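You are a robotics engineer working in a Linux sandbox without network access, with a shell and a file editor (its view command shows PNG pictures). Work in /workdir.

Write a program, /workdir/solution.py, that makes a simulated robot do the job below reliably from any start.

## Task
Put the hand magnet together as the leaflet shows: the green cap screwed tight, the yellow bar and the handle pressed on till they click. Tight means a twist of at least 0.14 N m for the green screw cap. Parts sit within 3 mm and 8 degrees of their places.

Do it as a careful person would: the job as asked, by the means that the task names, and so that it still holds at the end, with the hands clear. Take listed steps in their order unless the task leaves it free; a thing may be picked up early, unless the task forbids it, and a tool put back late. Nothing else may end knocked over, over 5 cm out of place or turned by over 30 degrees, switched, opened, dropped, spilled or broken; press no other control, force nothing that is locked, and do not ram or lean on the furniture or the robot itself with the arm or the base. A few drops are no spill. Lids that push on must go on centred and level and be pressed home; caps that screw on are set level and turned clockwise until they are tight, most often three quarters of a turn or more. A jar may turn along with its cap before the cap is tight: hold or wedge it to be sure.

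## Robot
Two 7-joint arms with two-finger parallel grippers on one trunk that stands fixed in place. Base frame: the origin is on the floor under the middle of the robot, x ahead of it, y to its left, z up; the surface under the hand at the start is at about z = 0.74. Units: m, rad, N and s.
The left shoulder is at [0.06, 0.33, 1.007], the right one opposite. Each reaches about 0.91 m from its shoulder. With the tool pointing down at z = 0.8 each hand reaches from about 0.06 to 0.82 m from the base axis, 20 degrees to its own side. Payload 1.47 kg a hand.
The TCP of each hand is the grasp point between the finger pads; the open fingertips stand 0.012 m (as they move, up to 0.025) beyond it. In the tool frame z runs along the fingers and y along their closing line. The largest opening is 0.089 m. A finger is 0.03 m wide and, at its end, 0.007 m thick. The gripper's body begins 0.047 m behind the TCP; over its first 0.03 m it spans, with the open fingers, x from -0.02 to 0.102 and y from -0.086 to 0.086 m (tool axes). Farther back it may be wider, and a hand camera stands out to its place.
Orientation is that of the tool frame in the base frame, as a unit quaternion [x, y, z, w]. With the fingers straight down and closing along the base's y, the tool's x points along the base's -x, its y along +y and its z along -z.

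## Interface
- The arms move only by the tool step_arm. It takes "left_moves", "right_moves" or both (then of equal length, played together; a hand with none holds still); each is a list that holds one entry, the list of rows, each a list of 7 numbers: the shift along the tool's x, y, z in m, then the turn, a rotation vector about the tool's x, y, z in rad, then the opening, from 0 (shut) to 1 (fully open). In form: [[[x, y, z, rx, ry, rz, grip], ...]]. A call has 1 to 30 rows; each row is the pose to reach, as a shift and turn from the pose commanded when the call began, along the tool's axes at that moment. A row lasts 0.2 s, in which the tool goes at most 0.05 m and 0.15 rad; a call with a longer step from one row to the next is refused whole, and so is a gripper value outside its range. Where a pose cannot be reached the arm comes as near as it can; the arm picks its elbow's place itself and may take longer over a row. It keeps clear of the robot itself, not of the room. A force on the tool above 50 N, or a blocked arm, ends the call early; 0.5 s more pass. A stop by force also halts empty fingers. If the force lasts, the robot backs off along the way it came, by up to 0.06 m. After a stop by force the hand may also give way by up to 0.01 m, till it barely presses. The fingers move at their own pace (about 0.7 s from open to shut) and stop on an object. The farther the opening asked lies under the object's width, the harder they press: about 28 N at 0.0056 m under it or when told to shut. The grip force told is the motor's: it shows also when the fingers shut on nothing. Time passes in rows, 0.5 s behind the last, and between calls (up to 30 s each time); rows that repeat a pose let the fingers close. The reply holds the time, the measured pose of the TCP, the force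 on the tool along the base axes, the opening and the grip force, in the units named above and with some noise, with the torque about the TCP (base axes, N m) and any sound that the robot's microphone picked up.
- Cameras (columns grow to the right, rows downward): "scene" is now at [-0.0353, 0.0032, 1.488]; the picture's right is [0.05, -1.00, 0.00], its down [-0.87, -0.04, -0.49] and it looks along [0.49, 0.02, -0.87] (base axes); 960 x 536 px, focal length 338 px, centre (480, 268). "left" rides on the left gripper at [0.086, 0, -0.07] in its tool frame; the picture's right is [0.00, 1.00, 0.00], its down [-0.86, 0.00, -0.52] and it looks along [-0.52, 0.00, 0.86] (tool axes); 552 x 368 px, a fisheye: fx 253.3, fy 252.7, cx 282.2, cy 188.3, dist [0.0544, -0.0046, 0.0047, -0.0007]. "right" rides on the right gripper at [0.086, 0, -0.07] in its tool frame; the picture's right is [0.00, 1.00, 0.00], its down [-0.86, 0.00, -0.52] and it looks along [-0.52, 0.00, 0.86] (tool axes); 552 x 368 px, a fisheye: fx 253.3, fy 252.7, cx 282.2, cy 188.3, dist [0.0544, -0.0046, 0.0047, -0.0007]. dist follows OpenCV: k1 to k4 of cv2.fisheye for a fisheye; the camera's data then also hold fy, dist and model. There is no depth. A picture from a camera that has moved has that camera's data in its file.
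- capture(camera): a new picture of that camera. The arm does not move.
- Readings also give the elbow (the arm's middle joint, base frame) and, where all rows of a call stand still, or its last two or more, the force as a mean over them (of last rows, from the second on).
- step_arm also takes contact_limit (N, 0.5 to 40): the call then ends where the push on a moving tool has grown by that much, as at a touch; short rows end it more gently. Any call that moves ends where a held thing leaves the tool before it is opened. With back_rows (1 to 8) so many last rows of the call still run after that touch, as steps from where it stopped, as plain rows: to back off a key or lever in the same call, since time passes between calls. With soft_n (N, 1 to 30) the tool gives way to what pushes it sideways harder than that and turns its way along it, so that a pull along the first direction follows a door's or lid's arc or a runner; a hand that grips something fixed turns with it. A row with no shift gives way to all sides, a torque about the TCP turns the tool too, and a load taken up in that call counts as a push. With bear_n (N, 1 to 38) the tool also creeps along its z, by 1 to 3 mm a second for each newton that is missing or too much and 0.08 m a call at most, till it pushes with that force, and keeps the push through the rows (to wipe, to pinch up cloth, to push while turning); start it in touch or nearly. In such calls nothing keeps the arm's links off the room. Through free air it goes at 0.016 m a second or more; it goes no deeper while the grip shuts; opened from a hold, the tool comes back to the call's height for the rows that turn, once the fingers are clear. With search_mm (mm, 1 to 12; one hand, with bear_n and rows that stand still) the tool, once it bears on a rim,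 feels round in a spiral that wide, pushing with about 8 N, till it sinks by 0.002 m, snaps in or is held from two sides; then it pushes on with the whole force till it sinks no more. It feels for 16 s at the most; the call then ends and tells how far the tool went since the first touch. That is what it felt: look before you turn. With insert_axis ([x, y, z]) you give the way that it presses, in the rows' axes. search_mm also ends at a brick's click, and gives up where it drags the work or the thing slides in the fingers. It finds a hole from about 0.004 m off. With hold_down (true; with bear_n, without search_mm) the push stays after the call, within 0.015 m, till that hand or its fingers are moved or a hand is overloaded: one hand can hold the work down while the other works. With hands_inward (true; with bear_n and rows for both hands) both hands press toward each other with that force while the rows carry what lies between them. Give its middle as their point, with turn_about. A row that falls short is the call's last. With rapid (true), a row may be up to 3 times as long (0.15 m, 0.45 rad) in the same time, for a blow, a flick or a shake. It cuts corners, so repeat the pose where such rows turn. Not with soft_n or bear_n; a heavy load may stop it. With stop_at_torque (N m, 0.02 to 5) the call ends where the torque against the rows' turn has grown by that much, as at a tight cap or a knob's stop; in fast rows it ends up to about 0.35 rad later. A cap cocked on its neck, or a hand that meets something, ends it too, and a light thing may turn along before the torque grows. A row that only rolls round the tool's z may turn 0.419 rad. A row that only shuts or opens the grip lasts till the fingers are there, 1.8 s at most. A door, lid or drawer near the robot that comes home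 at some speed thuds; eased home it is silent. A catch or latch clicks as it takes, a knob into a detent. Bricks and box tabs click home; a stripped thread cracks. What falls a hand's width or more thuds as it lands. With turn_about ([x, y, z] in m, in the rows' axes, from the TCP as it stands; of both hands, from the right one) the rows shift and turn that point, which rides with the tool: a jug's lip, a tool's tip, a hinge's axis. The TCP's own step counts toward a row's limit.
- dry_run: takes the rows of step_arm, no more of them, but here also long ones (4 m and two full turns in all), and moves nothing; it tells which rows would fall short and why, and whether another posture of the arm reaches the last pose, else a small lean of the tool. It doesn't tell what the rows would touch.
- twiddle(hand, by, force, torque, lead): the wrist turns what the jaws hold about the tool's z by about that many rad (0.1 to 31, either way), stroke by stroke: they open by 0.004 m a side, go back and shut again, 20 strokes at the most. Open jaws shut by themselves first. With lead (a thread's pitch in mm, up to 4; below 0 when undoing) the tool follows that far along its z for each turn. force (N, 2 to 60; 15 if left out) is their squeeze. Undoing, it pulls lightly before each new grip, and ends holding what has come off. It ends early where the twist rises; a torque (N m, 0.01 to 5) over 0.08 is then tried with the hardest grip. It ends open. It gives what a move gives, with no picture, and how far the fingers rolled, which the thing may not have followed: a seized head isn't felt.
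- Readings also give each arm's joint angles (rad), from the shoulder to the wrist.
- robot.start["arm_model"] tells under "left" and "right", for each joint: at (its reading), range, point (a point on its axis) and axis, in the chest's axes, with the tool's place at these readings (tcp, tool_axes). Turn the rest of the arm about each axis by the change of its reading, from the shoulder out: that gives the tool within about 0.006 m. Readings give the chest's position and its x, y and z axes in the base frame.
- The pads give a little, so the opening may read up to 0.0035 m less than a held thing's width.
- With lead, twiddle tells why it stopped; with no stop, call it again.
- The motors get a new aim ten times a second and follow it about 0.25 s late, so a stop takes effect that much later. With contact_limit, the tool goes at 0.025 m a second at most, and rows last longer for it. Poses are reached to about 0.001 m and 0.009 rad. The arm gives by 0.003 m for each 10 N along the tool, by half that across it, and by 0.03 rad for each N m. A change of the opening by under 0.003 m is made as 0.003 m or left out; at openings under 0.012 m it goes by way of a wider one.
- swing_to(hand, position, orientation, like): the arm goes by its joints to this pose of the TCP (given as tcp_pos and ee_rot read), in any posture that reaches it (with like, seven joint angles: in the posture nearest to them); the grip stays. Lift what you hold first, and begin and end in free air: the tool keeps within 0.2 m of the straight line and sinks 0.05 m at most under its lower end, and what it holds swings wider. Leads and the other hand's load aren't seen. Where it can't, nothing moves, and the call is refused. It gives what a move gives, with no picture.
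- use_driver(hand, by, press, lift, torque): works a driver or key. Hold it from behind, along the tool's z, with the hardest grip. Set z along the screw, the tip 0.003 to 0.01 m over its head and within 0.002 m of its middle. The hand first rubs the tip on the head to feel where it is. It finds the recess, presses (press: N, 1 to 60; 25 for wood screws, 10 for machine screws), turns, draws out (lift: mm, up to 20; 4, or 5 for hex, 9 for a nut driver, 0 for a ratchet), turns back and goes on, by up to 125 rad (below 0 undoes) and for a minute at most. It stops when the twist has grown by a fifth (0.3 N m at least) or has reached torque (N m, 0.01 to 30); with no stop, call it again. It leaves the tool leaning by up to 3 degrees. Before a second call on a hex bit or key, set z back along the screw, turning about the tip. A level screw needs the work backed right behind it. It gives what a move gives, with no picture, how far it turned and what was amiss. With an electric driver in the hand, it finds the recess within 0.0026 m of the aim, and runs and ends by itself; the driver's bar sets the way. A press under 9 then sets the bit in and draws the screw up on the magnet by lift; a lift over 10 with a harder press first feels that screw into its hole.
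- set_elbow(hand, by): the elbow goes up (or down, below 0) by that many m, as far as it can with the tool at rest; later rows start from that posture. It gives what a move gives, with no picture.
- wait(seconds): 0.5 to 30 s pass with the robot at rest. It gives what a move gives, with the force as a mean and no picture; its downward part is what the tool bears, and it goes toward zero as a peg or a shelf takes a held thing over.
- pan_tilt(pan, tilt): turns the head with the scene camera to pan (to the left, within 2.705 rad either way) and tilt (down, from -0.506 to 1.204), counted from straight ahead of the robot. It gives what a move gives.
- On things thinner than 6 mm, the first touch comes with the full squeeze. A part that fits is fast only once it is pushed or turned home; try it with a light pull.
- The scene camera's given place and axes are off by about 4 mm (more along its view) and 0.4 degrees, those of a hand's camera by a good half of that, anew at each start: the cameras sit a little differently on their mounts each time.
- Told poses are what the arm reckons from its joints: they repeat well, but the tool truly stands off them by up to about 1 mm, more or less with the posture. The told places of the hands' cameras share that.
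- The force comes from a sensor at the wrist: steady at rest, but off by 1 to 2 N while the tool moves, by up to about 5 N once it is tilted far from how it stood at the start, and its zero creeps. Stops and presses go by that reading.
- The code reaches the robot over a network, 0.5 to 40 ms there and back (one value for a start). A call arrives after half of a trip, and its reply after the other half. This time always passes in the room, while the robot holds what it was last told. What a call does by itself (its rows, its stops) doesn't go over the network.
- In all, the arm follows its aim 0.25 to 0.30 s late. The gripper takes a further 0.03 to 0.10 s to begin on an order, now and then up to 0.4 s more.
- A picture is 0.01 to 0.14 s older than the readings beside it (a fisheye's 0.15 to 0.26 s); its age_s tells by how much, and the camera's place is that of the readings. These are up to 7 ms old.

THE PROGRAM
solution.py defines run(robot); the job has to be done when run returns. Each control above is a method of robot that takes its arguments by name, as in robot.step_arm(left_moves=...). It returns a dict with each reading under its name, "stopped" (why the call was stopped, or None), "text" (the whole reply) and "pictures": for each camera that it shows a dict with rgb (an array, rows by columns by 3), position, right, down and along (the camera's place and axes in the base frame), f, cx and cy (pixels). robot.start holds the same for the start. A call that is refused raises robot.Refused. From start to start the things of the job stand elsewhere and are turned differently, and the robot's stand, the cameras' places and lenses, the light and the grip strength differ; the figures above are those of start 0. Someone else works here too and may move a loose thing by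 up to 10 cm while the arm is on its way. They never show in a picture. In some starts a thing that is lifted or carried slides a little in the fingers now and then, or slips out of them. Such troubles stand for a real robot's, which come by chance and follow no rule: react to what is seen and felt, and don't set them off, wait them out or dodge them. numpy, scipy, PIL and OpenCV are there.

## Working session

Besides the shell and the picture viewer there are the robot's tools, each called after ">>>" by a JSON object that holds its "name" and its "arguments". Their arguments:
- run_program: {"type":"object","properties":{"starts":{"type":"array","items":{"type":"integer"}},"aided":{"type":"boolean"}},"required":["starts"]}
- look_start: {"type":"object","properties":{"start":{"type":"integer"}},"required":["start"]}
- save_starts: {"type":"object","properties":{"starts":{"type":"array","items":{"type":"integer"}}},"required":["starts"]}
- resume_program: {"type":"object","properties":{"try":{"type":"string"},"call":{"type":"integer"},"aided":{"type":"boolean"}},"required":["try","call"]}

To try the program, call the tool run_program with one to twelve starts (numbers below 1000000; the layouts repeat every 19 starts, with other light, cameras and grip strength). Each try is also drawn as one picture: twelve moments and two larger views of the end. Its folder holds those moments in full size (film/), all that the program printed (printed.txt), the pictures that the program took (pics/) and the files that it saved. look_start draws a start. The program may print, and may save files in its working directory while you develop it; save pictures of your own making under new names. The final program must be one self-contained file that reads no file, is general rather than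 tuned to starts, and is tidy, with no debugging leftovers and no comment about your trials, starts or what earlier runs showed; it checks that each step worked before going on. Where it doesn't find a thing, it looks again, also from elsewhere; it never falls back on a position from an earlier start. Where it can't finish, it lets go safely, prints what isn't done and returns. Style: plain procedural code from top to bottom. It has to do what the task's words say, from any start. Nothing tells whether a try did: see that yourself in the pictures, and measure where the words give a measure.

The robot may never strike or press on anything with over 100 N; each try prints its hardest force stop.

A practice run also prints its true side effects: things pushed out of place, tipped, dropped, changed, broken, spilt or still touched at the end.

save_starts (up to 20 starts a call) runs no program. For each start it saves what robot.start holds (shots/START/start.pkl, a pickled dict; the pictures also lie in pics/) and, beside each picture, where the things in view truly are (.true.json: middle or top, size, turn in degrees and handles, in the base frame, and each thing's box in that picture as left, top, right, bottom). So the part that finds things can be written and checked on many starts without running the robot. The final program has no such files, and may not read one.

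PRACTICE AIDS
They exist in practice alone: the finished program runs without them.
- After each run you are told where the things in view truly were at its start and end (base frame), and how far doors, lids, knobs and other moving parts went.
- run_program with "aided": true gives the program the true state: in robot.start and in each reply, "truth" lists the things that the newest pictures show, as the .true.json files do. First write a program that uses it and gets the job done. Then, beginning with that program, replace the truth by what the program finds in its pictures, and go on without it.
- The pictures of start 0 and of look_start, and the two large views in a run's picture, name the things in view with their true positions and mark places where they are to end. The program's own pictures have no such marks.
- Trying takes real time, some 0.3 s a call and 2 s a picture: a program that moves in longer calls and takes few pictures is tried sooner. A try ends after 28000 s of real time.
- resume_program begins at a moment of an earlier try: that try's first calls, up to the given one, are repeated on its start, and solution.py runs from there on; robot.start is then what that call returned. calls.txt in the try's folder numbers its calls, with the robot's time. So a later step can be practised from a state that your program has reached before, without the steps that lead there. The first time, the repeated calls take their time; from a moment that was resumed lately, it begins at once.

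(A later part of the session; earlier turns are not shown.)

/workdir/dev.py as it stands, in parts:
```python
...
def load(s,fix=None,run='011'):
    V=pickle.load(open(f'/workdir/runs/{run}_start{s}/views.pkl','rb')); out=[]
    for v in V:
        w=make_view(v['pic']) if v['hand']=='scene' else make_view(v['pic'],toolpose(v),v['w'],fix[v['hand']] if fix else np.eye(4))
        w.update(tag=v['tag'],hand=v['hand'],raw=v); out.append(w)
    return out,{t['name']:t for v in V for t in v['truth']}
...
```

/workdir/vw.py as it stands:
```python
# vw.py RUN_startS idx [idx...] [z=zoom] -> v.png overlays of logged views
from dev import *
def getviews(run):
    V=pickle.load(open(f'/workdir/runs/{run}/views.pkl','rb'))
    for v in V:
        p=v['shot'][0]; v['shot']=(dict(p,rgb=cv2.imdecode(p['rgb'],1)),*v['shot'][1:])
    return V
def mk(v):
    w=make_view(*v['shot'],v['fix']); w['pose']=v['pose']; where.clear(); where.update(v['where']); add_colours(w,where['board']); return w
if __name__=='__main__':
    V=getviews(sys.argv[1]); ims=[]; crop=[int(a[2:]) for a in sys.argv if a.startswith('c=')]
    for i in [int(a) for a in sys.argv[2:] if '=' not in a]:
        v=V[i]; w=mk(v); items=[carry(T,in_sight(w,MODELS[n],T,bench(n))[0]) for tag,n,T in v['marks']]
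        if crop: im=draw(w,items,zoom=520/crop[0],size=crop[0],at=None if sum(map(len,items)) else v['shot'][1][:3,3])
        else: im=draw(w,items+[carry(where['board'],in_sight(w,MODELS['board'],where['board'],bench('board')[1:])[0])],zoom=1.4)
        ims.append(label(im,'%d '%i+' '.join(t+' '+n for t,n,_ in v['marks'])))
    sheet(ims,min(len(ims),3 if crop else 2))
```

```bash
cd /workdir && ls runs | tr '\n' ' '; ls runs/016_start27; python digest.py 016 2>/dev/null | cut -c1-330
```

```text
002_start0 003_start0 004_start0 005_start0 006_start0 007_start0 008_start0 009_start0 010_start0 011_start0 011_start1 011_start2 011_start3 011_start4 011_start5 011_start6 011_start7 011_start8 011_start9 012_start0 012_start13 012_start4 013_start0 014_start0 015_start19 015_start20 015_start21 015_start22 015_start23 015_start24 016_start19 016_start20 016_start21 016_start22 016_start23 016_start24 016_start25 016_start26 016_start27 016_start28 017_start26 calls.txt
film
film.png
log.txt
pics
printed.txt
solution.py
state_bar.pkl
state_buffer.pkl
state_cap.pkl
state_handle.pkl
state_magnet.pkl
state_rod.pkl
state_spring.pkl
views.pkl
--- 19 layout 0
   s:cap.80 s:han.70 s:rod.81 s:bar.61 s:mag.78 s:buf.83 s:spr.47
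   ROD@34 [l 0/0] t788 sit.59
   MAGNET@61 [r 0/0] t826 ring1.0/0.0/-1.78
   BUFFER@87 [l 0/0] t827 ring1.0/0.0/-0.76
   SPRING@113 [l 0/0] t827 sit.63
   CAP@139 [r 0/0] t808 sit.74 cap815.2/0.3 TQ cap811.4/0.2
   BAR@200 [l 0/90] hand0.57/0.67 t851 sit.56 h-89 h0 SNAP24
   HANDLE@247 [l 2/100] hand0.38/0.56 t818 hand0.39/0.57 t805 sit.68 h42 h1 SNAP24 END763s
--- 20 layout 1
   s:cap.76 s:han.70 s:rod.72 s:bar.57 s:mag.83 s:buf.84 s:spr.69
   ROD@34 [r 13/120 aside] there.38 s:rod.67 [l 53/45] t788 sit.56
   MAGNET@90 [l 0/0] t827 ring1.0/0.0/-1.26
   BUFFER@115 [l 0/0] t826 ring1.0/0.0/-0.35
   SPRING@140 [l 0/0] hand0.39/0.53 t826 sit.62
   CAP@174 [l 8/15] there.09 s:cap.77 [l 0/0] t807 sit.70 cap815.1/0.8 TQ cap810.8/1.2
   BAR@253 [l 0/90] REFUSED s:bar.63 [l 0/90] hand0.52/0.68 t851 sit.69 h-74 h-1 SNAP24
   HANDLE@331 [r 3/100] REFUSED s:han.61 [r 3/100] REFUSED s:han.62 [r 3/100] t806 sit.68 h-30 h-0 SNAP31 END1061s
--- 21 layout 2
   s:cap.77 s:han.66 s:rod.80 s:bar.65 s:mag.87 s:buf.77 s:spr.68
   ROD@34 [l 0/0] t789 sit.49
   MAGNET@61 [l 0/0] t827 ring1.0/0.0/-1.57
   BUFFER@86 [r 0/0] t826 ring1.0/0.0/-0.63
   SPRING@112 [l 0/0] hand0.51/0.60 hand0.50/0.59 t854 hand0.47/0.58 t855 hand0.49/0.59 t854 hand0.50/0.61 t854 hand0.50/0.59 t854 hand0.51/0.60 hand0.50/0.60 t855 t855 hand0.47/0.62 t826 sit.63
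   CAP@190 [r 0/0] t807 sit.67 cap815.5/0.7 TQ cap811.5/0.7
   BAR@251 [l 15/75] there.07 s:bar.58 [l 15/75] t856 t851 sit.58 h-59 h-1 SNAP17
   HANDLE@324 [l 3/100] REFUSED s:han.64 [l 3/100] hand0.45/0.55 t817 t817 hand0.46/0.55 t806 sit.66 h45 h0 SNAP24 END962s
--- 22 layout 3
   s:cap.80 s:han.53 s:rod.60 s:bar.68 s:mag.80 s:buf.76 s:spr.65
   ROD@34 [l 53/45] t788 sit.45
   MAGNET@60 [l 0/0] there.05 s:mag.80 [l 0/0] goal.31 t827 ring1.0/0.0/-1.45
   BUFFER@104 [l 0/0] t826 ring1.0/0.0/-0.50
   SPRING@129 [r 0/0] nb:cap.17 hand0.53/0.63 hand0.46/0.57 t827 sit.57
   CAP@160 s:cap.70 [l 0/0] hand0.44/0.60 t806 sit.63 cap814.7/0.6 TQ cap811./0.5
   BAR@234 [r 15/75] t850 sit.61 h-90 h-0 SNAP24
   HANDLE@281 [r 18/90] REFUSED s:han.55 [r 3/100] goal.00 t806 sit.65 h-60 h-0 SNAP24 END867s
--- 23 layout 4
   s:cap.80 s:han.59 s:rod.77 s:bar.67 s:mag.85 s:buf.75 s:spr.68
   ROD@34 [r 0/0] t788 sit.62
   MAGNET@60 [l 14/30] hand0.56/0.75 hand0.52/0.68 t827 ring1.0/0.0/-2.02
   BUFFER@91 [l 0/0] t826 ring1.0/0.0/-0.97
   SPRING@116 [r 0/0] hand0.40/0.60 hand0.43/0.56 hand0.41/0.60 t853 hand0.39/0.58 hand0.38/0.55 t856 hand0.40/0.55 t858 hand0.43/0.58 hand0.42/0.59 t854 hand0.43/0.62 t853 hand0.43/0.60 t853 hand0.44/0.60 t853 hand0.44/0.59 t853 hand0.39/0.62 t853 hand0.42/0.57 t853 hand0.44/0.61 t853 hand0.43/0.60 t853 hand0.44/0.57 hand0.43/0
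   CAP@243 [r 0/0] hand0.63/0.72 t812 sit.76 cap815.6/0.5 TQ cap811.5/0.3
   BAR@303 [r 15/75] t849 sit.70 h15 h1 SNAP17
   HANDLE@349 [r 1/100] t806 sit.62 h-16 h1 SNAP31 END904s
--- 24 layout 5
   s:cap.78 s:han.72 s:rod.81 s:bar.73 s:mag.87 s:buf.76 s:spr.45
   ROD@34 [l 0/0] t788 sit.58
   MAGNET@61 [l 0/0] t826 ring1.0/0.0/-1.55
   BUFFER@86 [r 0/0] t826 ring1.0/0.0/-0.67
   SPRING@112 [l 0/90] hand0.48/0.68 t852 hand0.48/0.68 t853 hand0.47/0.68 t853 hand0.48/0.67 t827 sit.52
   CAP@157 [l 8/15] hand0.51/0.65 t807 sit.72 cap814.8/0.5 TQ cap810.9/0.8
   BAR@217 [l 0/90 aside] s:bar.59 [r 0/90] REFUSED s:bar.55 [r 0/90] REFUSED s:bar.30 s:bar.33 s:bar.15 s:bar.34 s:bar.24 s:bar.07 s:bar.28 s:bar.61 [r 0/90] REFUSED s:bar.63 [r 0/90] REFUSED s:bar.62 [r 0/90] REFUSED s:bar.20 s:bar.12 s:bar.33 s:bar.31 s:bar.00 s:bar.23 s:bar.30 s:bar.58 [l 3/75] there.41 hand0.49/0.74 hand0.4
   HANDLE@642 [r 4/100] goal.35 t806 sit.66 h-75 h-1 SNAP24 END1363s
--- 25 layout 6
   s:cap.78 s:han.58 s:rod.78 s:bar.56 s:mag.86 s:buf.83 s:spr.75
   ROD@34 [r 0/0] t788 sit.43
   MAGNET@60 [r 0/0] goal.39 t826 ring1.0/0.0/-1.99
   BUFFER@85 [r 0/0] t826 ring1.0/0.0/-0.74
   SPRING@110 [l 0/0] t826 sit.57
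   CAP@137 [r 0/0] t808 sit.67 cap814.2/0.3 TQ cap810.4/0.5
   BAR@198 [r 3/75] there.00 s:bar.57 [r 15/105] t850 sit.57 h15 h0 SNAP24
   HANDLE@267 [r 18/90] t806 sit.63 h31 h-0 SNAP31 END784s
--- 26 layout 7
   s:cap.82 s:han.64 s:rod.82 s:bar.70 s:mag.85 s:buf.85 s:spr.65
   ROD@34 [r 0/0] t789 sit.56
   MAGNET@60 [l 0/0] t826 ring1.0/0.0/-1.52
   BUFFER@86 [r 0/0] hand0.43/0.43 t826 ring1.0/0.0/-0.46
   SPRING@112 [l 0/0] there.40 hand0.54/0.65 hand0.48/0.63 hand0.52/0.64 t853 hand0.52/0.63 t826 sit.68
   CAP@151 [r 0/0] t810 sit.74 cap814.9/1.6 TQ cap810.9/1.4
   BAR@212 [l 0/90 aside] s:bar.58 [l 0/90] REFUSED REFUSED THUD s:bar.54 [l 0/180 aside] there.41 REFUSED THUD s:bar.62 [l 8/0] there.24 s:bar.60 [l 0/180 aside] REFUSED THUD s:bar.62 [l 8/0] there.13 s:bar.59 [l 0/nan aside] REFUSED THUD s:bar.48 [l 3/60] there.23 s:bar.57 [l 0/180 aside] REFUSED THUD s:bar.50 [l 21/60] there.
--- 27 layout 8
   s:cap.79 s:han.57 s:rod.86 s:bar.66 s:mag.85 s:buf.76 s:spr.65
   ROD@34 [r 0/0] t788 sit.49
   MAGNET@60 [l 0/0] t826 ring1.0/0.0/-1.51
   BUFFER@86 [l 22/15] hand0.40/0.50 t826 ring1.0/0.0/-0.55
   SPRING@112 [l 0/0] hand0.36/0.66 hand0.46/0.64 hand0.38/0.66 t853 hand0.40/0.66 hand0.35/0.64 hand0.35/0.62 t854 hand0.38/0.64 t854 hand0.36/0.63 t826 sit.58
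   CAP@168 [r 0/0] t812 sit.68 cap814.8/2.0 TQ cap811.3/1.1
   BAR@229 [l 0/90] there.33 there.00 s:bar.68 [l 0/90] there.22 s:bar.08 s:bar.09 s:bar.02 s:bar.04 s:bar.03 s:bar.00 s:bar.02 s:bar.62 [l 0/90] there.19 s:bar.65 [r 0/90 aside] s:bar.59 [r 15/75] t850 sit.68 h47 h0 SNAP17
   HANDLE@458 [r 14/90] t807 sit.68 h75 h-0 SNAP31 END1064s
--- 28 layout 9
   s:cap.85 s:han.58 s:rod.77 s:bar.63 s:mag.84 s:buf.83 s:spr.61
   ROD@34 [l 54/45] t789 sit.63
   MAGNET@60 [l 0/0] t826 ring1.0/0.0/-1.37
   BUFFER@85 [l 0/0] there.30 there.08 s:buf.78 [l 0/0] there.12 s:buf.54 s:buf.39 s:buf.25 s:buf.41 s:buf.19 s:buf.15 s:buf.42 s:buf.78 [l 0/0] there.15 s:buf.77 [l 0/0] there.08 s:buf.36 s:buf.33 s:buf.21 s:buf.41 s:buf.26 s:buf.36 s:buf.25 s:buf.77 [l 0/0] hand0.52/0.61 t826 ring1.0/0.0/-0.58
   SPRING@378 [l 0/0] hand0.45/0.58 t827 sit.57
   CAP@404 [r 0/0] there.04 s:cap.79 [r 0/0] t811 sit.69 cap814.6/1.5 TQ cap811./1.1
   BAR@484 [r 0/90] t850 sit.61 h15 h0 SNAP24
   HANDLE@530 [r 8/100] t820 t819 t819 goal.39 t820 goal.39 t807 sit.68 h-1 SNAP24 END1186s
```

```bash
cd /workdir && export OMP_NUM_THREADS=1 && python vw.py 016_start28 16 17 && cp v.png v1.png && python vw.py 016_start27 37 38 && python -c "
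import cv2,numpy as np
a=cv2.imread('v1.png');b=cv2.imread('v.png');cv2.imwrite('v.png',np.vstack([a,b]))"
```

```text
(no output)
```

View /workdir/v.png

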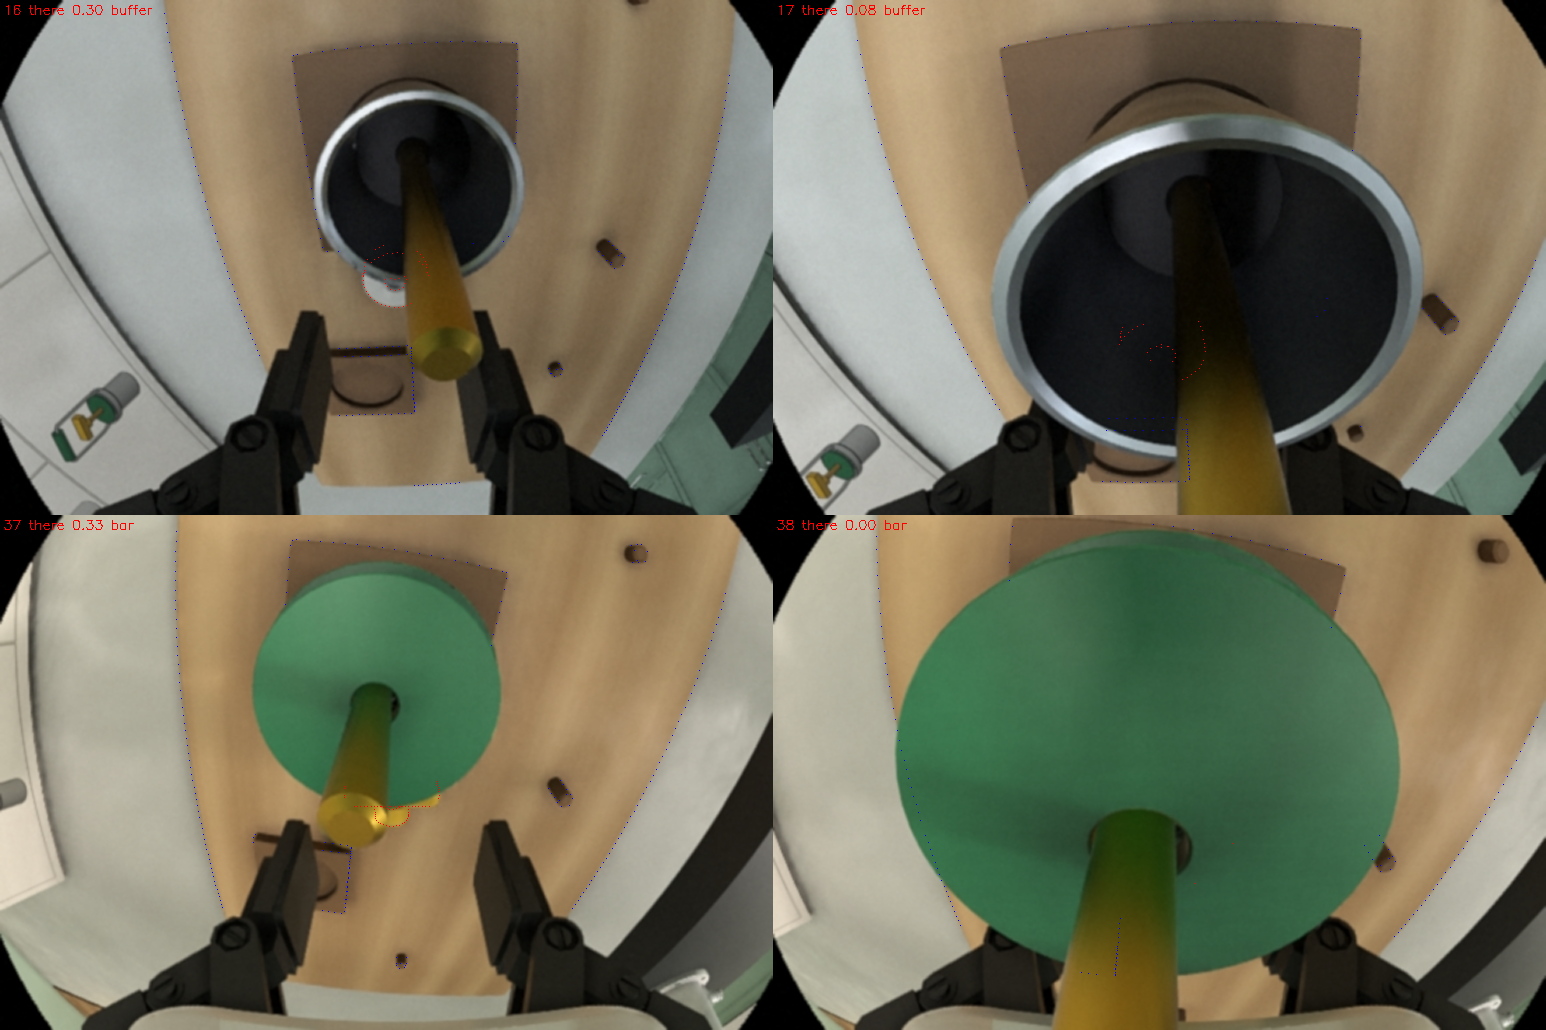

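```bash
cd /workdir && cat runs/017_start26/log.txt | tail -40 | cut -c1-400; cat runs/017_start26/printed.txt | tail -30 | cut -c1-600
```

```text
    link["reply"] = getattr(link["robot"], name)(**arguments)
                    ~~~~~~~~~~~~~~~~~~~~~~~~~~~~^^^^^^^^^^^^^
           ~~~~~~~~~~~~^^
Refused: it found no way there; nothing moved

During handling of the above exception, another exception occurred:

Traceback (most recent call last):
  File "solution.py", line 1389, in run
    _run(robot)
    ~~~~^^^^^^^
  File "solution.py", line 1302, in run
    assemble()
    ~~~~~~~~^^
  File "solution.py", line 1290, in assemble
    side = put_on(name)
  File "solution.py", line 1270, in put_on
    elif deliver(name, plan):
         ~~~~~~~^^^^^^^^^^^^
  File "solution.py", line 1250, in deliver
    lay_aside(name, plan)
    ~~~~~~~~~^^^^^^^^^^^^
  File "solution.py", line 1028, in lay_aside
    if travel(side, nudged(lay @ plan["grasp"], 0.03 * Z)):
       ~~~~~~^^^^^^^^^^^^^^^^^^^^^^^^^^^^^^^^^^^^^^^^^^^^^
  File "solution.py", line 654, in travel
    if not swing(side, T, joints):
           ~~~~~^^^^^^^^^^^^^^^^^
  File "solution.py", line 628, in swing
    log("REFUSED swing", side, T[:3, 3], joints, reading(side, "joint angles"), traceback.format_exc().splitlines()[-1])  #DEV
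    ~~~^^^^^^^^^^^^^^^^^^^^^^^^^^^^^^^^^^^^^^^^^^^^^^^^^^^^^^^^^^^^^^^^^^^^^^^^^^^^^^^^^^^^^^^^^^^^^^^^^^^^^^^^^^^^^^^^^
  File "solution.py", line 1404, in log
    if DEV['ref']>=2 or 'bar' in fitted: raise SystemError
                                         ^^^^^^^^^^^^^^^^^
SystemError

  File "<frozen runpy>", line 88, in _run_code
  File "solution.py", line 1389, in run
    _run(robot)
    ~~~~^^^^^^^
  File "solution.py", line 1302, in run
    assemble()
    ~~~~~~~~^^
  File "solution.py", line 1290, in assemble
    side = put_on(name)
  File "solution.py", line 1270, in put_on
    elif deliver(name, plan):
         ~~~~~~~^^^^^^^^^^^^
  File "solution.py", line 1250, in deliver
    lay_aside(name, plan)
    ~~~~~~~~~^^^^^^^^^^^^
  File "solution.py", line 1028, in lay_aside
    if travel(side, nudged(lay @ plan["grasp"], 0.03 * Z)):
       ~~~~~~^^^^^^^^^^^^^^^^^^^^^^^^^^^^^^^^^^^^^^^^^^^^^
  File "solution.py", line 654, in travel
    if not swing(side, T, joints):
           ~~~~~^^^^^^^^^^^^^^^^^
  File "solution.py", line 628, in swing
    log("REFUSED swing", side, T[:3, 3], joints, reading(side, "joint angles"), traceback.format_exc().splitlines()[-1])  #DEV
    ~~~^^^^^^^^^^^^^^^^^^^^^^^^^^^^^^^^^^^^^^^^^^^^^^^^^^^^^^^^^^^^^^^^^^^^^^^^^^^^^^^^^^^^^^^^^^^^^^^^^^^^^^^^^^^^^^^^^
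  File "solution.py", line 1404, in log
    if DEV['ref']>=2 or 'bar' in fitted: raise SystemError
                                         ^^^^^^^^^^^^^^^^^
SystemError
```

```bash
cd /workdir && for s in 19 20 21 22 23 24 25 26 27 28; do echo "--- $s"; grep -A1 "^in hand" runs/016_start$s/log.txt | grep -v "^--" | paste - - | python3 -c "
import sys,re
last=None;n=0
for l in sys.stdin:
    nm=l.split()[2]
    n=n+1 if nm==last else 0; last=nm
    if n<2:
        l=re.sub(r'\s+',' ',l)
        m=re.match(r'in hand (\w+) (\[.*?\]) (\[.*?\])(\[.*?\]) (\[.*?\])(\[.*?\]) held.*?(ERR \[.*?\]) true tilt (\S+)',l)
        print(m.group(1),m.group(2),'slid',m.group(5),m.group(6),m.group(7),m.group(8)) if m else print(l)
"; done
```

```text
--- 19
rod [0.71 0.72] slid [ 1.7 0.4 -1.5] [ 0.1 -0.2 0. ] ERR [-0.3 0.1 0.6] 0
magnet [0.64 0.66] slid [0.7 0.4 0.1] [-0.1 -0.2 -0. ] ERR [-0.6 -0.7 0.6] 0
buffer [0.52 0.56] slid [-0.1 0.6 -0.1] [ 0.1 1.4 -0. ] ERR [0.4 0.9 0.9] 0
spring [0.43 0.5 ] slid [-0.3 0.8 -1.2] [-0.1 1.6 -0. ] ERR [-1.1 1.2 -1.1] 0
cap [0.67 0.68] slid [-0.7 0.2 0.1] [ 0.3 -0.7 0. ] ERR [ 0.2 -0.1 1.4] 0
bar [0.57 0.67] slid [-0.1 0.8 2.7] [ 0.2 -1.1 -0.1] ERR [-1.9 -1.8 -0.4] 1
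handle [0.38 0.56] slid [-0.7 1.9 1.3] [-0.3 -0.1 -0.2] ERR [-0.2 -1.5 0.7] 1
handle [0.39 0.57] slid [-1.5 1.7 1.6] [-0.1 -2.2 -0.1] ERR [-2.6 -1.3 -0.5] 0
--- 20
rod [0.61 0.62] slid [-0.2 0.5 -0.3] [-0.1 -1.9 0.1] ERR [ 0.2 -2. -0. ] 1
magnet [0.61 0.43] slid [-0.5 0.1 3.9] [ -0. -21.7 0. ] ERR [ 2.3 1.2 -0.5] 0
buffer [0.48 0.48] slid [ 0. 0. -0.5] [0.1 0.7 0. ] ERR [ 2.1 1.2 -0. ] 0
spring [0.39 0.53] slid [-0.7 0.7 0.2] [ 0.1 -4.1 -0. ] ERR [ 1. 0.5 -1.1] 0
spring [0.47 0.49] slid [-3.2 0.6 2.1] [ 0.1 -0.2 -0. ] ERR [ 1.1 1.1 -0.4] 4
cap [0.63 0.7 ] slid [-1. 0.1 2.5] [-0.3 -0.8 0. ] ERR [2.7 1.2 0.6] 0
bar [0.52 0.68] slid [1.2 1.6 2.3] [ 0.3 -1.1 -0.1] ERR [-0.3 1.6 0.5] 0
handle [0.54 0.57] slid [ 0.2 -0. 0.3] [ 0.2 -1.6 -0.1] ERR [-0.2 1. 0.3] 0
--- 21
rod [0.72 0.74] slid [-0.3 0.8 -0.2] [ 0.3 0.6 -0. ] ERR [0.9 0.2 0.5] 0
magnet [0.64 0.65] slid [ 0.5 0.5 -0.4] [0. 1. 0.] ERR [1.2 0.5 0.6] 0
buffer [0.46 0.49] slid [ 1.5 -0.1 -1.7] [-0. 2.5 -0. ] ERR [ 1. -0.4 0.2] 0
spring [0.51 0.6 ] slid [-3.5 0.2 4.5] [0.1 0.8 0. ] ERR [ 0.9 3.7 -3.8] 1
spring [0.5 0.59] slid [-3.8 0.1 4.3] [0. 0.2 0. ] ERR [ 0.6 4.7 -3.8] 1
cap [0.6 0.62] slid [-0.9 0.3 1.1] [ 0.4 -0.3 0. ] ERR [ 1.6 -0.9 1.1] 0
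bar [0.69 0.75] slid [-0.8 0.8 1.1] [-0. -2.6 -0. ] ERR [-1.3 -0.8 0.7] 0
bar [0.7 0.75] slid [-0.5 0.7 1.1] [ 0. -2.5 -0. ] ERR [-1.2 -0.1 -0.5] 0
handle [0.45 0.55] slid [0.1 1.6 1.5] [-0.3 1. -0.1] ERR [ 0.5 -2. -0.1] 0
handle [0.46 0.54] slid [-0.4 1.5 1.4] [-0.1 0.3 -0.1] ERR [ 0.5 -2.2 0.3] 0
--- 22
rod [0.53 0.55] slid [ 1.8 0.5 -3.3] [ 0.2 -3.1 -0.2] ERR [-0.4 -0.7 -1. ] 0
magnet [0.46 0.45] slid [-0.7 1.3 3.7] [ 0.1 -22.5 0.2] ERR [ 0.5 -0.3 -0.8] 1
buffer [0.39 0.47] slid [ 1. 1.1 -0.1] [ 0.1 1.4 -0. ] ERR [ 0.4 -0.5 -0.4] 0
spring [0.53 0.63] slid [ 1.8 0.1 -1.3] [ 0.2 -5.5 0. ] ERR [ 0.4 -0.2 1. ] 0
spring [0.46 0.57] slid [ 2. -0.2 -1.9] [ 0.1 -6. 0. ] ERR [ 1.1 -0.3 1.3] 6
cap [0.44 0.6 ] slid [-0.9 1.3 1.4] [ 0.1 -0.2 0. ] ERR [-1.4 -0.7 -0.9] 0
bar [0.68 0.69] slid [ 0.6 -0.2 -0.8] [-0.4 -0.7 0.1] ERR [-1.4 1. -0.7] 0
handle [0.54 0.53] slid [-0.3 0.2 -0.1] [-0.2 0.1 0. ] ERR [-0.1 -0.3 0.4] 0
--- 23
rod [0.62 0.64] slid [-0.3 0.2 0.6] [-0.3 0.1 0. ] ERR [-0.9 -0.3 1.3] 0
magnet [0.56 0.75] slid [-0.8 1.1 1.2] [ 0. -4.7 0. ] ERR [-2.4 0.1 0.8] 1
magnet [0.52 0.68] slid [-0.4 1.1 1.1] [ 0. -3.6 0. ] ERR [-2.4 -0. 0.7] 5
buffer [0.5 0.52] slid [ 1.3 -0. -2.2] [ 0. 1.3 -0. ] ERR [-0.9 0.4 0.1] 0
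spring [0.4 0.6] slid [-6.9 0.4 5.8] [-0.4 -3.5 -0. ] ERR [-6.8 -0.4 -5.7] 0
spring [0.43 0.56] slid [-3. 0.4 2.3] [-0.2 -8. 0. ] ERR [-2.5 -0.7 -2. ] 4
cap [0.63 0.72] slid [-1.8 0.4 2.3] [ 0.4 -1. -0. ] ERR [-2.1 -1.3 0.3] 0
bar [0.73 0.77] slid [-0.5 0.1 0. ] [ 0.1 -2.8 -0. ] ERR [-2.2 -1.6 -1.9] 0
handle [0.53 0.6 ] slid [-0.5 0.3 -0.9] [-1.1 -0.9 0. ] ERR [-0. 1.2 -0.6] 1
--- 24
rod [0.71 0.72] slid [ 0.5 0.6 -0.5] [ 0.2 -0.4 0. ] ERR [ 0.2 1.9 -0.8] 0
magnet [0.59 0.42] slid [-0.4 0.5 3. ] [ -0. -21.6 0. ] ERR [ 0.1 1.2 -0.1] 0
buffer [0.53 0.54] slid [-0.1 0.1 -0.1] [-0.1 -0.2 -0. ] ERR [0.5 1.3 0.2] 0
spring [0.48 0.68] slid [-2.6 1.1 3.5] [-0. -2.4 -0. ] ERR [ 0.4 -5. -5.9] 0
spring [0.48 0.68] slid [-2.5 1.2 3.4] [-0. -2.3 -0.1] ERR [ 0.6 -5.4 -5.3] 2
cap [0.51 0.65] slid [-1.4 1. 4.2] [-0. -1.8 0. ] ERR [ 0.1 0.7 -0.2] 1
bar [0.49 0.74] slid [0.5 0.3 2.9] [ 0. -12.1 -0. ] ERR [-1.5 2.3 -0.3] 12
bar [0.49 0.7 ] slid [0.1 0.4 3. ] [ 0. -12. -0.2] ERR [-0.4 1.4 0.5] 0
handle [0.56 0.56] slid [ 0.6 -0.3 -0.1] [0.3 0.1 0.1] ERR [-1. 0.9 1.2] 0
--- 25
rod [0.63 0.64] slid [ 1.3 0.2 -1.5] [ 0.1 -0.4 -0. ] ERR [-0.5 -0.5 -0.4] 0
magnet [0.57 0.6 ] slid [ 0.6 0.6 -0.8] [0.3 1.7 0. ] ERR [ 0.8 -0.8 0.1] 0
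buffer [0.51 0.51] slid [-0.4 0.1 0.1] [-0. 1. -0.] ERR [0.9 0.1 0.7] 0
spring [0.5 0.48] slid [-1.7 0.5 0.8] [-0.1 -0.1 -0. ] ERR [1.8 0.1 1. ] 0
cap [0.53 0.59] slid [-1.9 0.8 2.2] [ 0.5 -1.5 -0. ] ERR [ 1.1 -0.5 1.5] 0
bar [0.75 0.76] slid [-0.6 0.3 1. ] [-0.1 0.1 0. ] ERR [-0.5 0. -0.5] 0
handle [0.53 0.54] slid [ 0.7 0.1 -0.2] [ 0. 0.7 -0.2] ERR [-0.8 -0.5 -0.5] 0
--- 26
rod [0.72 0.72] slid [0.2 0.7 0. ] [0.2 0.1 0. ] ERR [-0.1 -0.3 -0. ] 0
magnet [0.63 0.65] slid [-0.6 0.4 0.5] [ 0.1 -1.2 0. ] ERR [ 0.4 -0.6 -0.8] 0
buffer [0.43 0.43] slid [ 1.9 0.5 -2.5] [ 0. 2.4 -0. ] ERR [ 0.2 -0.8 -0.6] 0
spring [0.54 0.65] slid [-0.3 0.1 0.7] [-0.1 -3.4 -0. ] ERR [ 0.2 0.3 -2.2] 0
spring [0.48 0.63] slid [-4.6 -0.1 4.3] [-0. 2.2 0. ] ERR [-0.6 3.1 -5.1] 3
cap [0.66 0.69] slid [-0.7 0.4 1.2] [-0. -1.3 -0. ] ERR [ 0.6 -0.3 0.3] 0
--- 27
rod [0.75 0.75] slid [-1.4 0.5 1.1] [ 0.3 0.9 -0. ] ERR [-1.5 -0.9 -0.4] 0
magnet [0.47 0.44] slid [0. 1.1 3.5] [ 0. -21.6 -0.7] ERR [ 0.6 -0.2 0.7] 0
buffer [0.4 0.5] slid [-0.7 1.7 -0.9] [ 0.1 -0.8 -0. ] ERR [1.9 0.4 2. ] 1
spring [0.36 0.66] slid [-7.8 1.3 7.3] [ 0.4 3. -0. ] ERR [-3.8 -1.9 -5.6] 1
spring [0.46 0.64] slid [-1.5 1.1 0.4] [-0.2 -1.1 0. ] ERR [1. 0.1 1.7] 3
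cap [0.69 0.7 ] slid [-0.2 0.1 1.1] [ 0.2 -0.7 0. ] ERR [ 0.4 -1.2 0.9] 0
bar [0.7 0.75] slid [-1.8 0.5 0.8] [-0. -2.8 0. ] ERR [-1.2 -2.3 -0.8] 1
handle [0.51 0.53] slid [-0.2 0.8 -1. ] [ 0.1 -0.4 0. ] ERR [-0.5 -1.8 0.7] 0
--- 28
rod [0.6 0.61] slid [ 3.1 0.1 -3. ] [-0. -4.6 0. ] ERR [-0. -1. -0.5] 0
magnet [0.53 0.41] slid [-0.3 0.7 3. ] [ 0.1 -22. -0.3] ERR [ 1. 0.3 -0.2] 0
buffer [0.52 0.61] slid [0.8 0.8 0.5] [0.2 0.3 0. ] ERR [ 0.1 0.2 -0.6] 0
spring [0.45 0.58] slid [-3.2 0.1 2.2] [-0.1 -0.4 0. ] ERR [-0.8 2.7 -3.5] 0
cap [0.62 0.65] slid [-0.9 -0.1 1.6] [-0.2 -1.2 -0. ] ERR [ 1. -0.1 0.7] 0
bar [0.67 0.75] slid [-3.3 0.5 1.3] [-0. -1. -0.] ERR [-0.3 0.6 -1.1] 2
handle [0.58 0.61] slid [-0.6 0.3 -0.3] [-0.1 -2.3 -0.3] ERR [-2.4 0.6 2.1] 0
handle [0.6 0.61] slid [-0.8 0.1 -0.6] [-0. -2. -0.3] ERR [-2.4 0.9 1.4] 0
```

```bash
cd /workdir && grep -h "REFUSED" runs/016_start*/log.txt | cut -c1-200 | head -30; python -c "
import pickle
s=pickle.load(open('shots/0/start.pkl','rb'));print(s['arm_model']['left']['range'])"
```

```text
REFUSED swing left [0.48 0.06 0.95] [ 1.09  0.91 -0.14  1.31 -0.99  2.09  2.34]
REFUSED swing right [0.47 0.08 1.  ] [ 0.88  0.14  0.05  2.48 -2.73  1.26  1.36]
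REFUSED swing right [0.48 0.07 1.  ] [ 0.86  0.13  0.05  2.49 -2.76  1.26  1.37]
REFUSED swing left [0.43 0.09 1.03] [ 0.52 -0.43 -0.14  2.94  2.7   1.15 -1.37]
REFUSED swing right [0.43 0.01 1.  ] [ 0.56 -0.19  0.    2.69  2.56  1.01 -1.23]
REFUSED swing right [0.44 0.01 0.95] [ 0.26  0.26  0.01  2.38  1.81  1.44 -2.65]
REFUSED swing right [0.44 0.01 0.95] [ 0.26  0.26  0.01  2.38  1.81  1.44 -2.65]
REFUSED swing right [0.44 0.01 0.95] [ 0.26  0.26  0.01  2.38  1.8   1.44 -2.65]
REFUSED swing right [0.44 0.01 0.95] [ 0.26  0.26  0.01  2.38  1.81  1.44 -2.65]
REFUSED swing right [0.44 0.01 0.95] [ 0.26  0.26  0.01  2.38  1.81  1.44 -2.65]
REFUSED swing left [ 0.49 -0.    0.95] [ 0.19  0.37  0.03  2.22  1.75  1.45 -2.6 ]
REFUSED swing left [ 0.52 -0.22  0.91] [ 0.87  0.99  0.02  0.71 -0.01  1.43 -0.44]
REFUSED swing left [ 0.52 -0.22  0.91] [ 0.87  1.03  0.01  0.65 -0.01  1.46 -0.51]
REFUSED swing left [ 0.52 -0.22  0.91] [ 0.87  1.11  0.01  0.49 -0.01  1.54 -0.5 ]
REFUSED swing left [ 0.52 -0.22  0.91] [ 0.87  1.2   0.01  0.32 -0.02  1.62 -2.05]
REFUSED swing left [ 0.52 -0.22  0.91] [ 0.87  1.01  0.01  0.66 -0.01  1.45 -2.01]
[[-3.05433, 3.05433], [-2.02458, 2.05949], [-3.05433, 3.05433], [-0.05236, 3.15905], [-3.05433, 3.05433], [-1.65806, 3.10669], [-3.05433, 3.05433]]
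```

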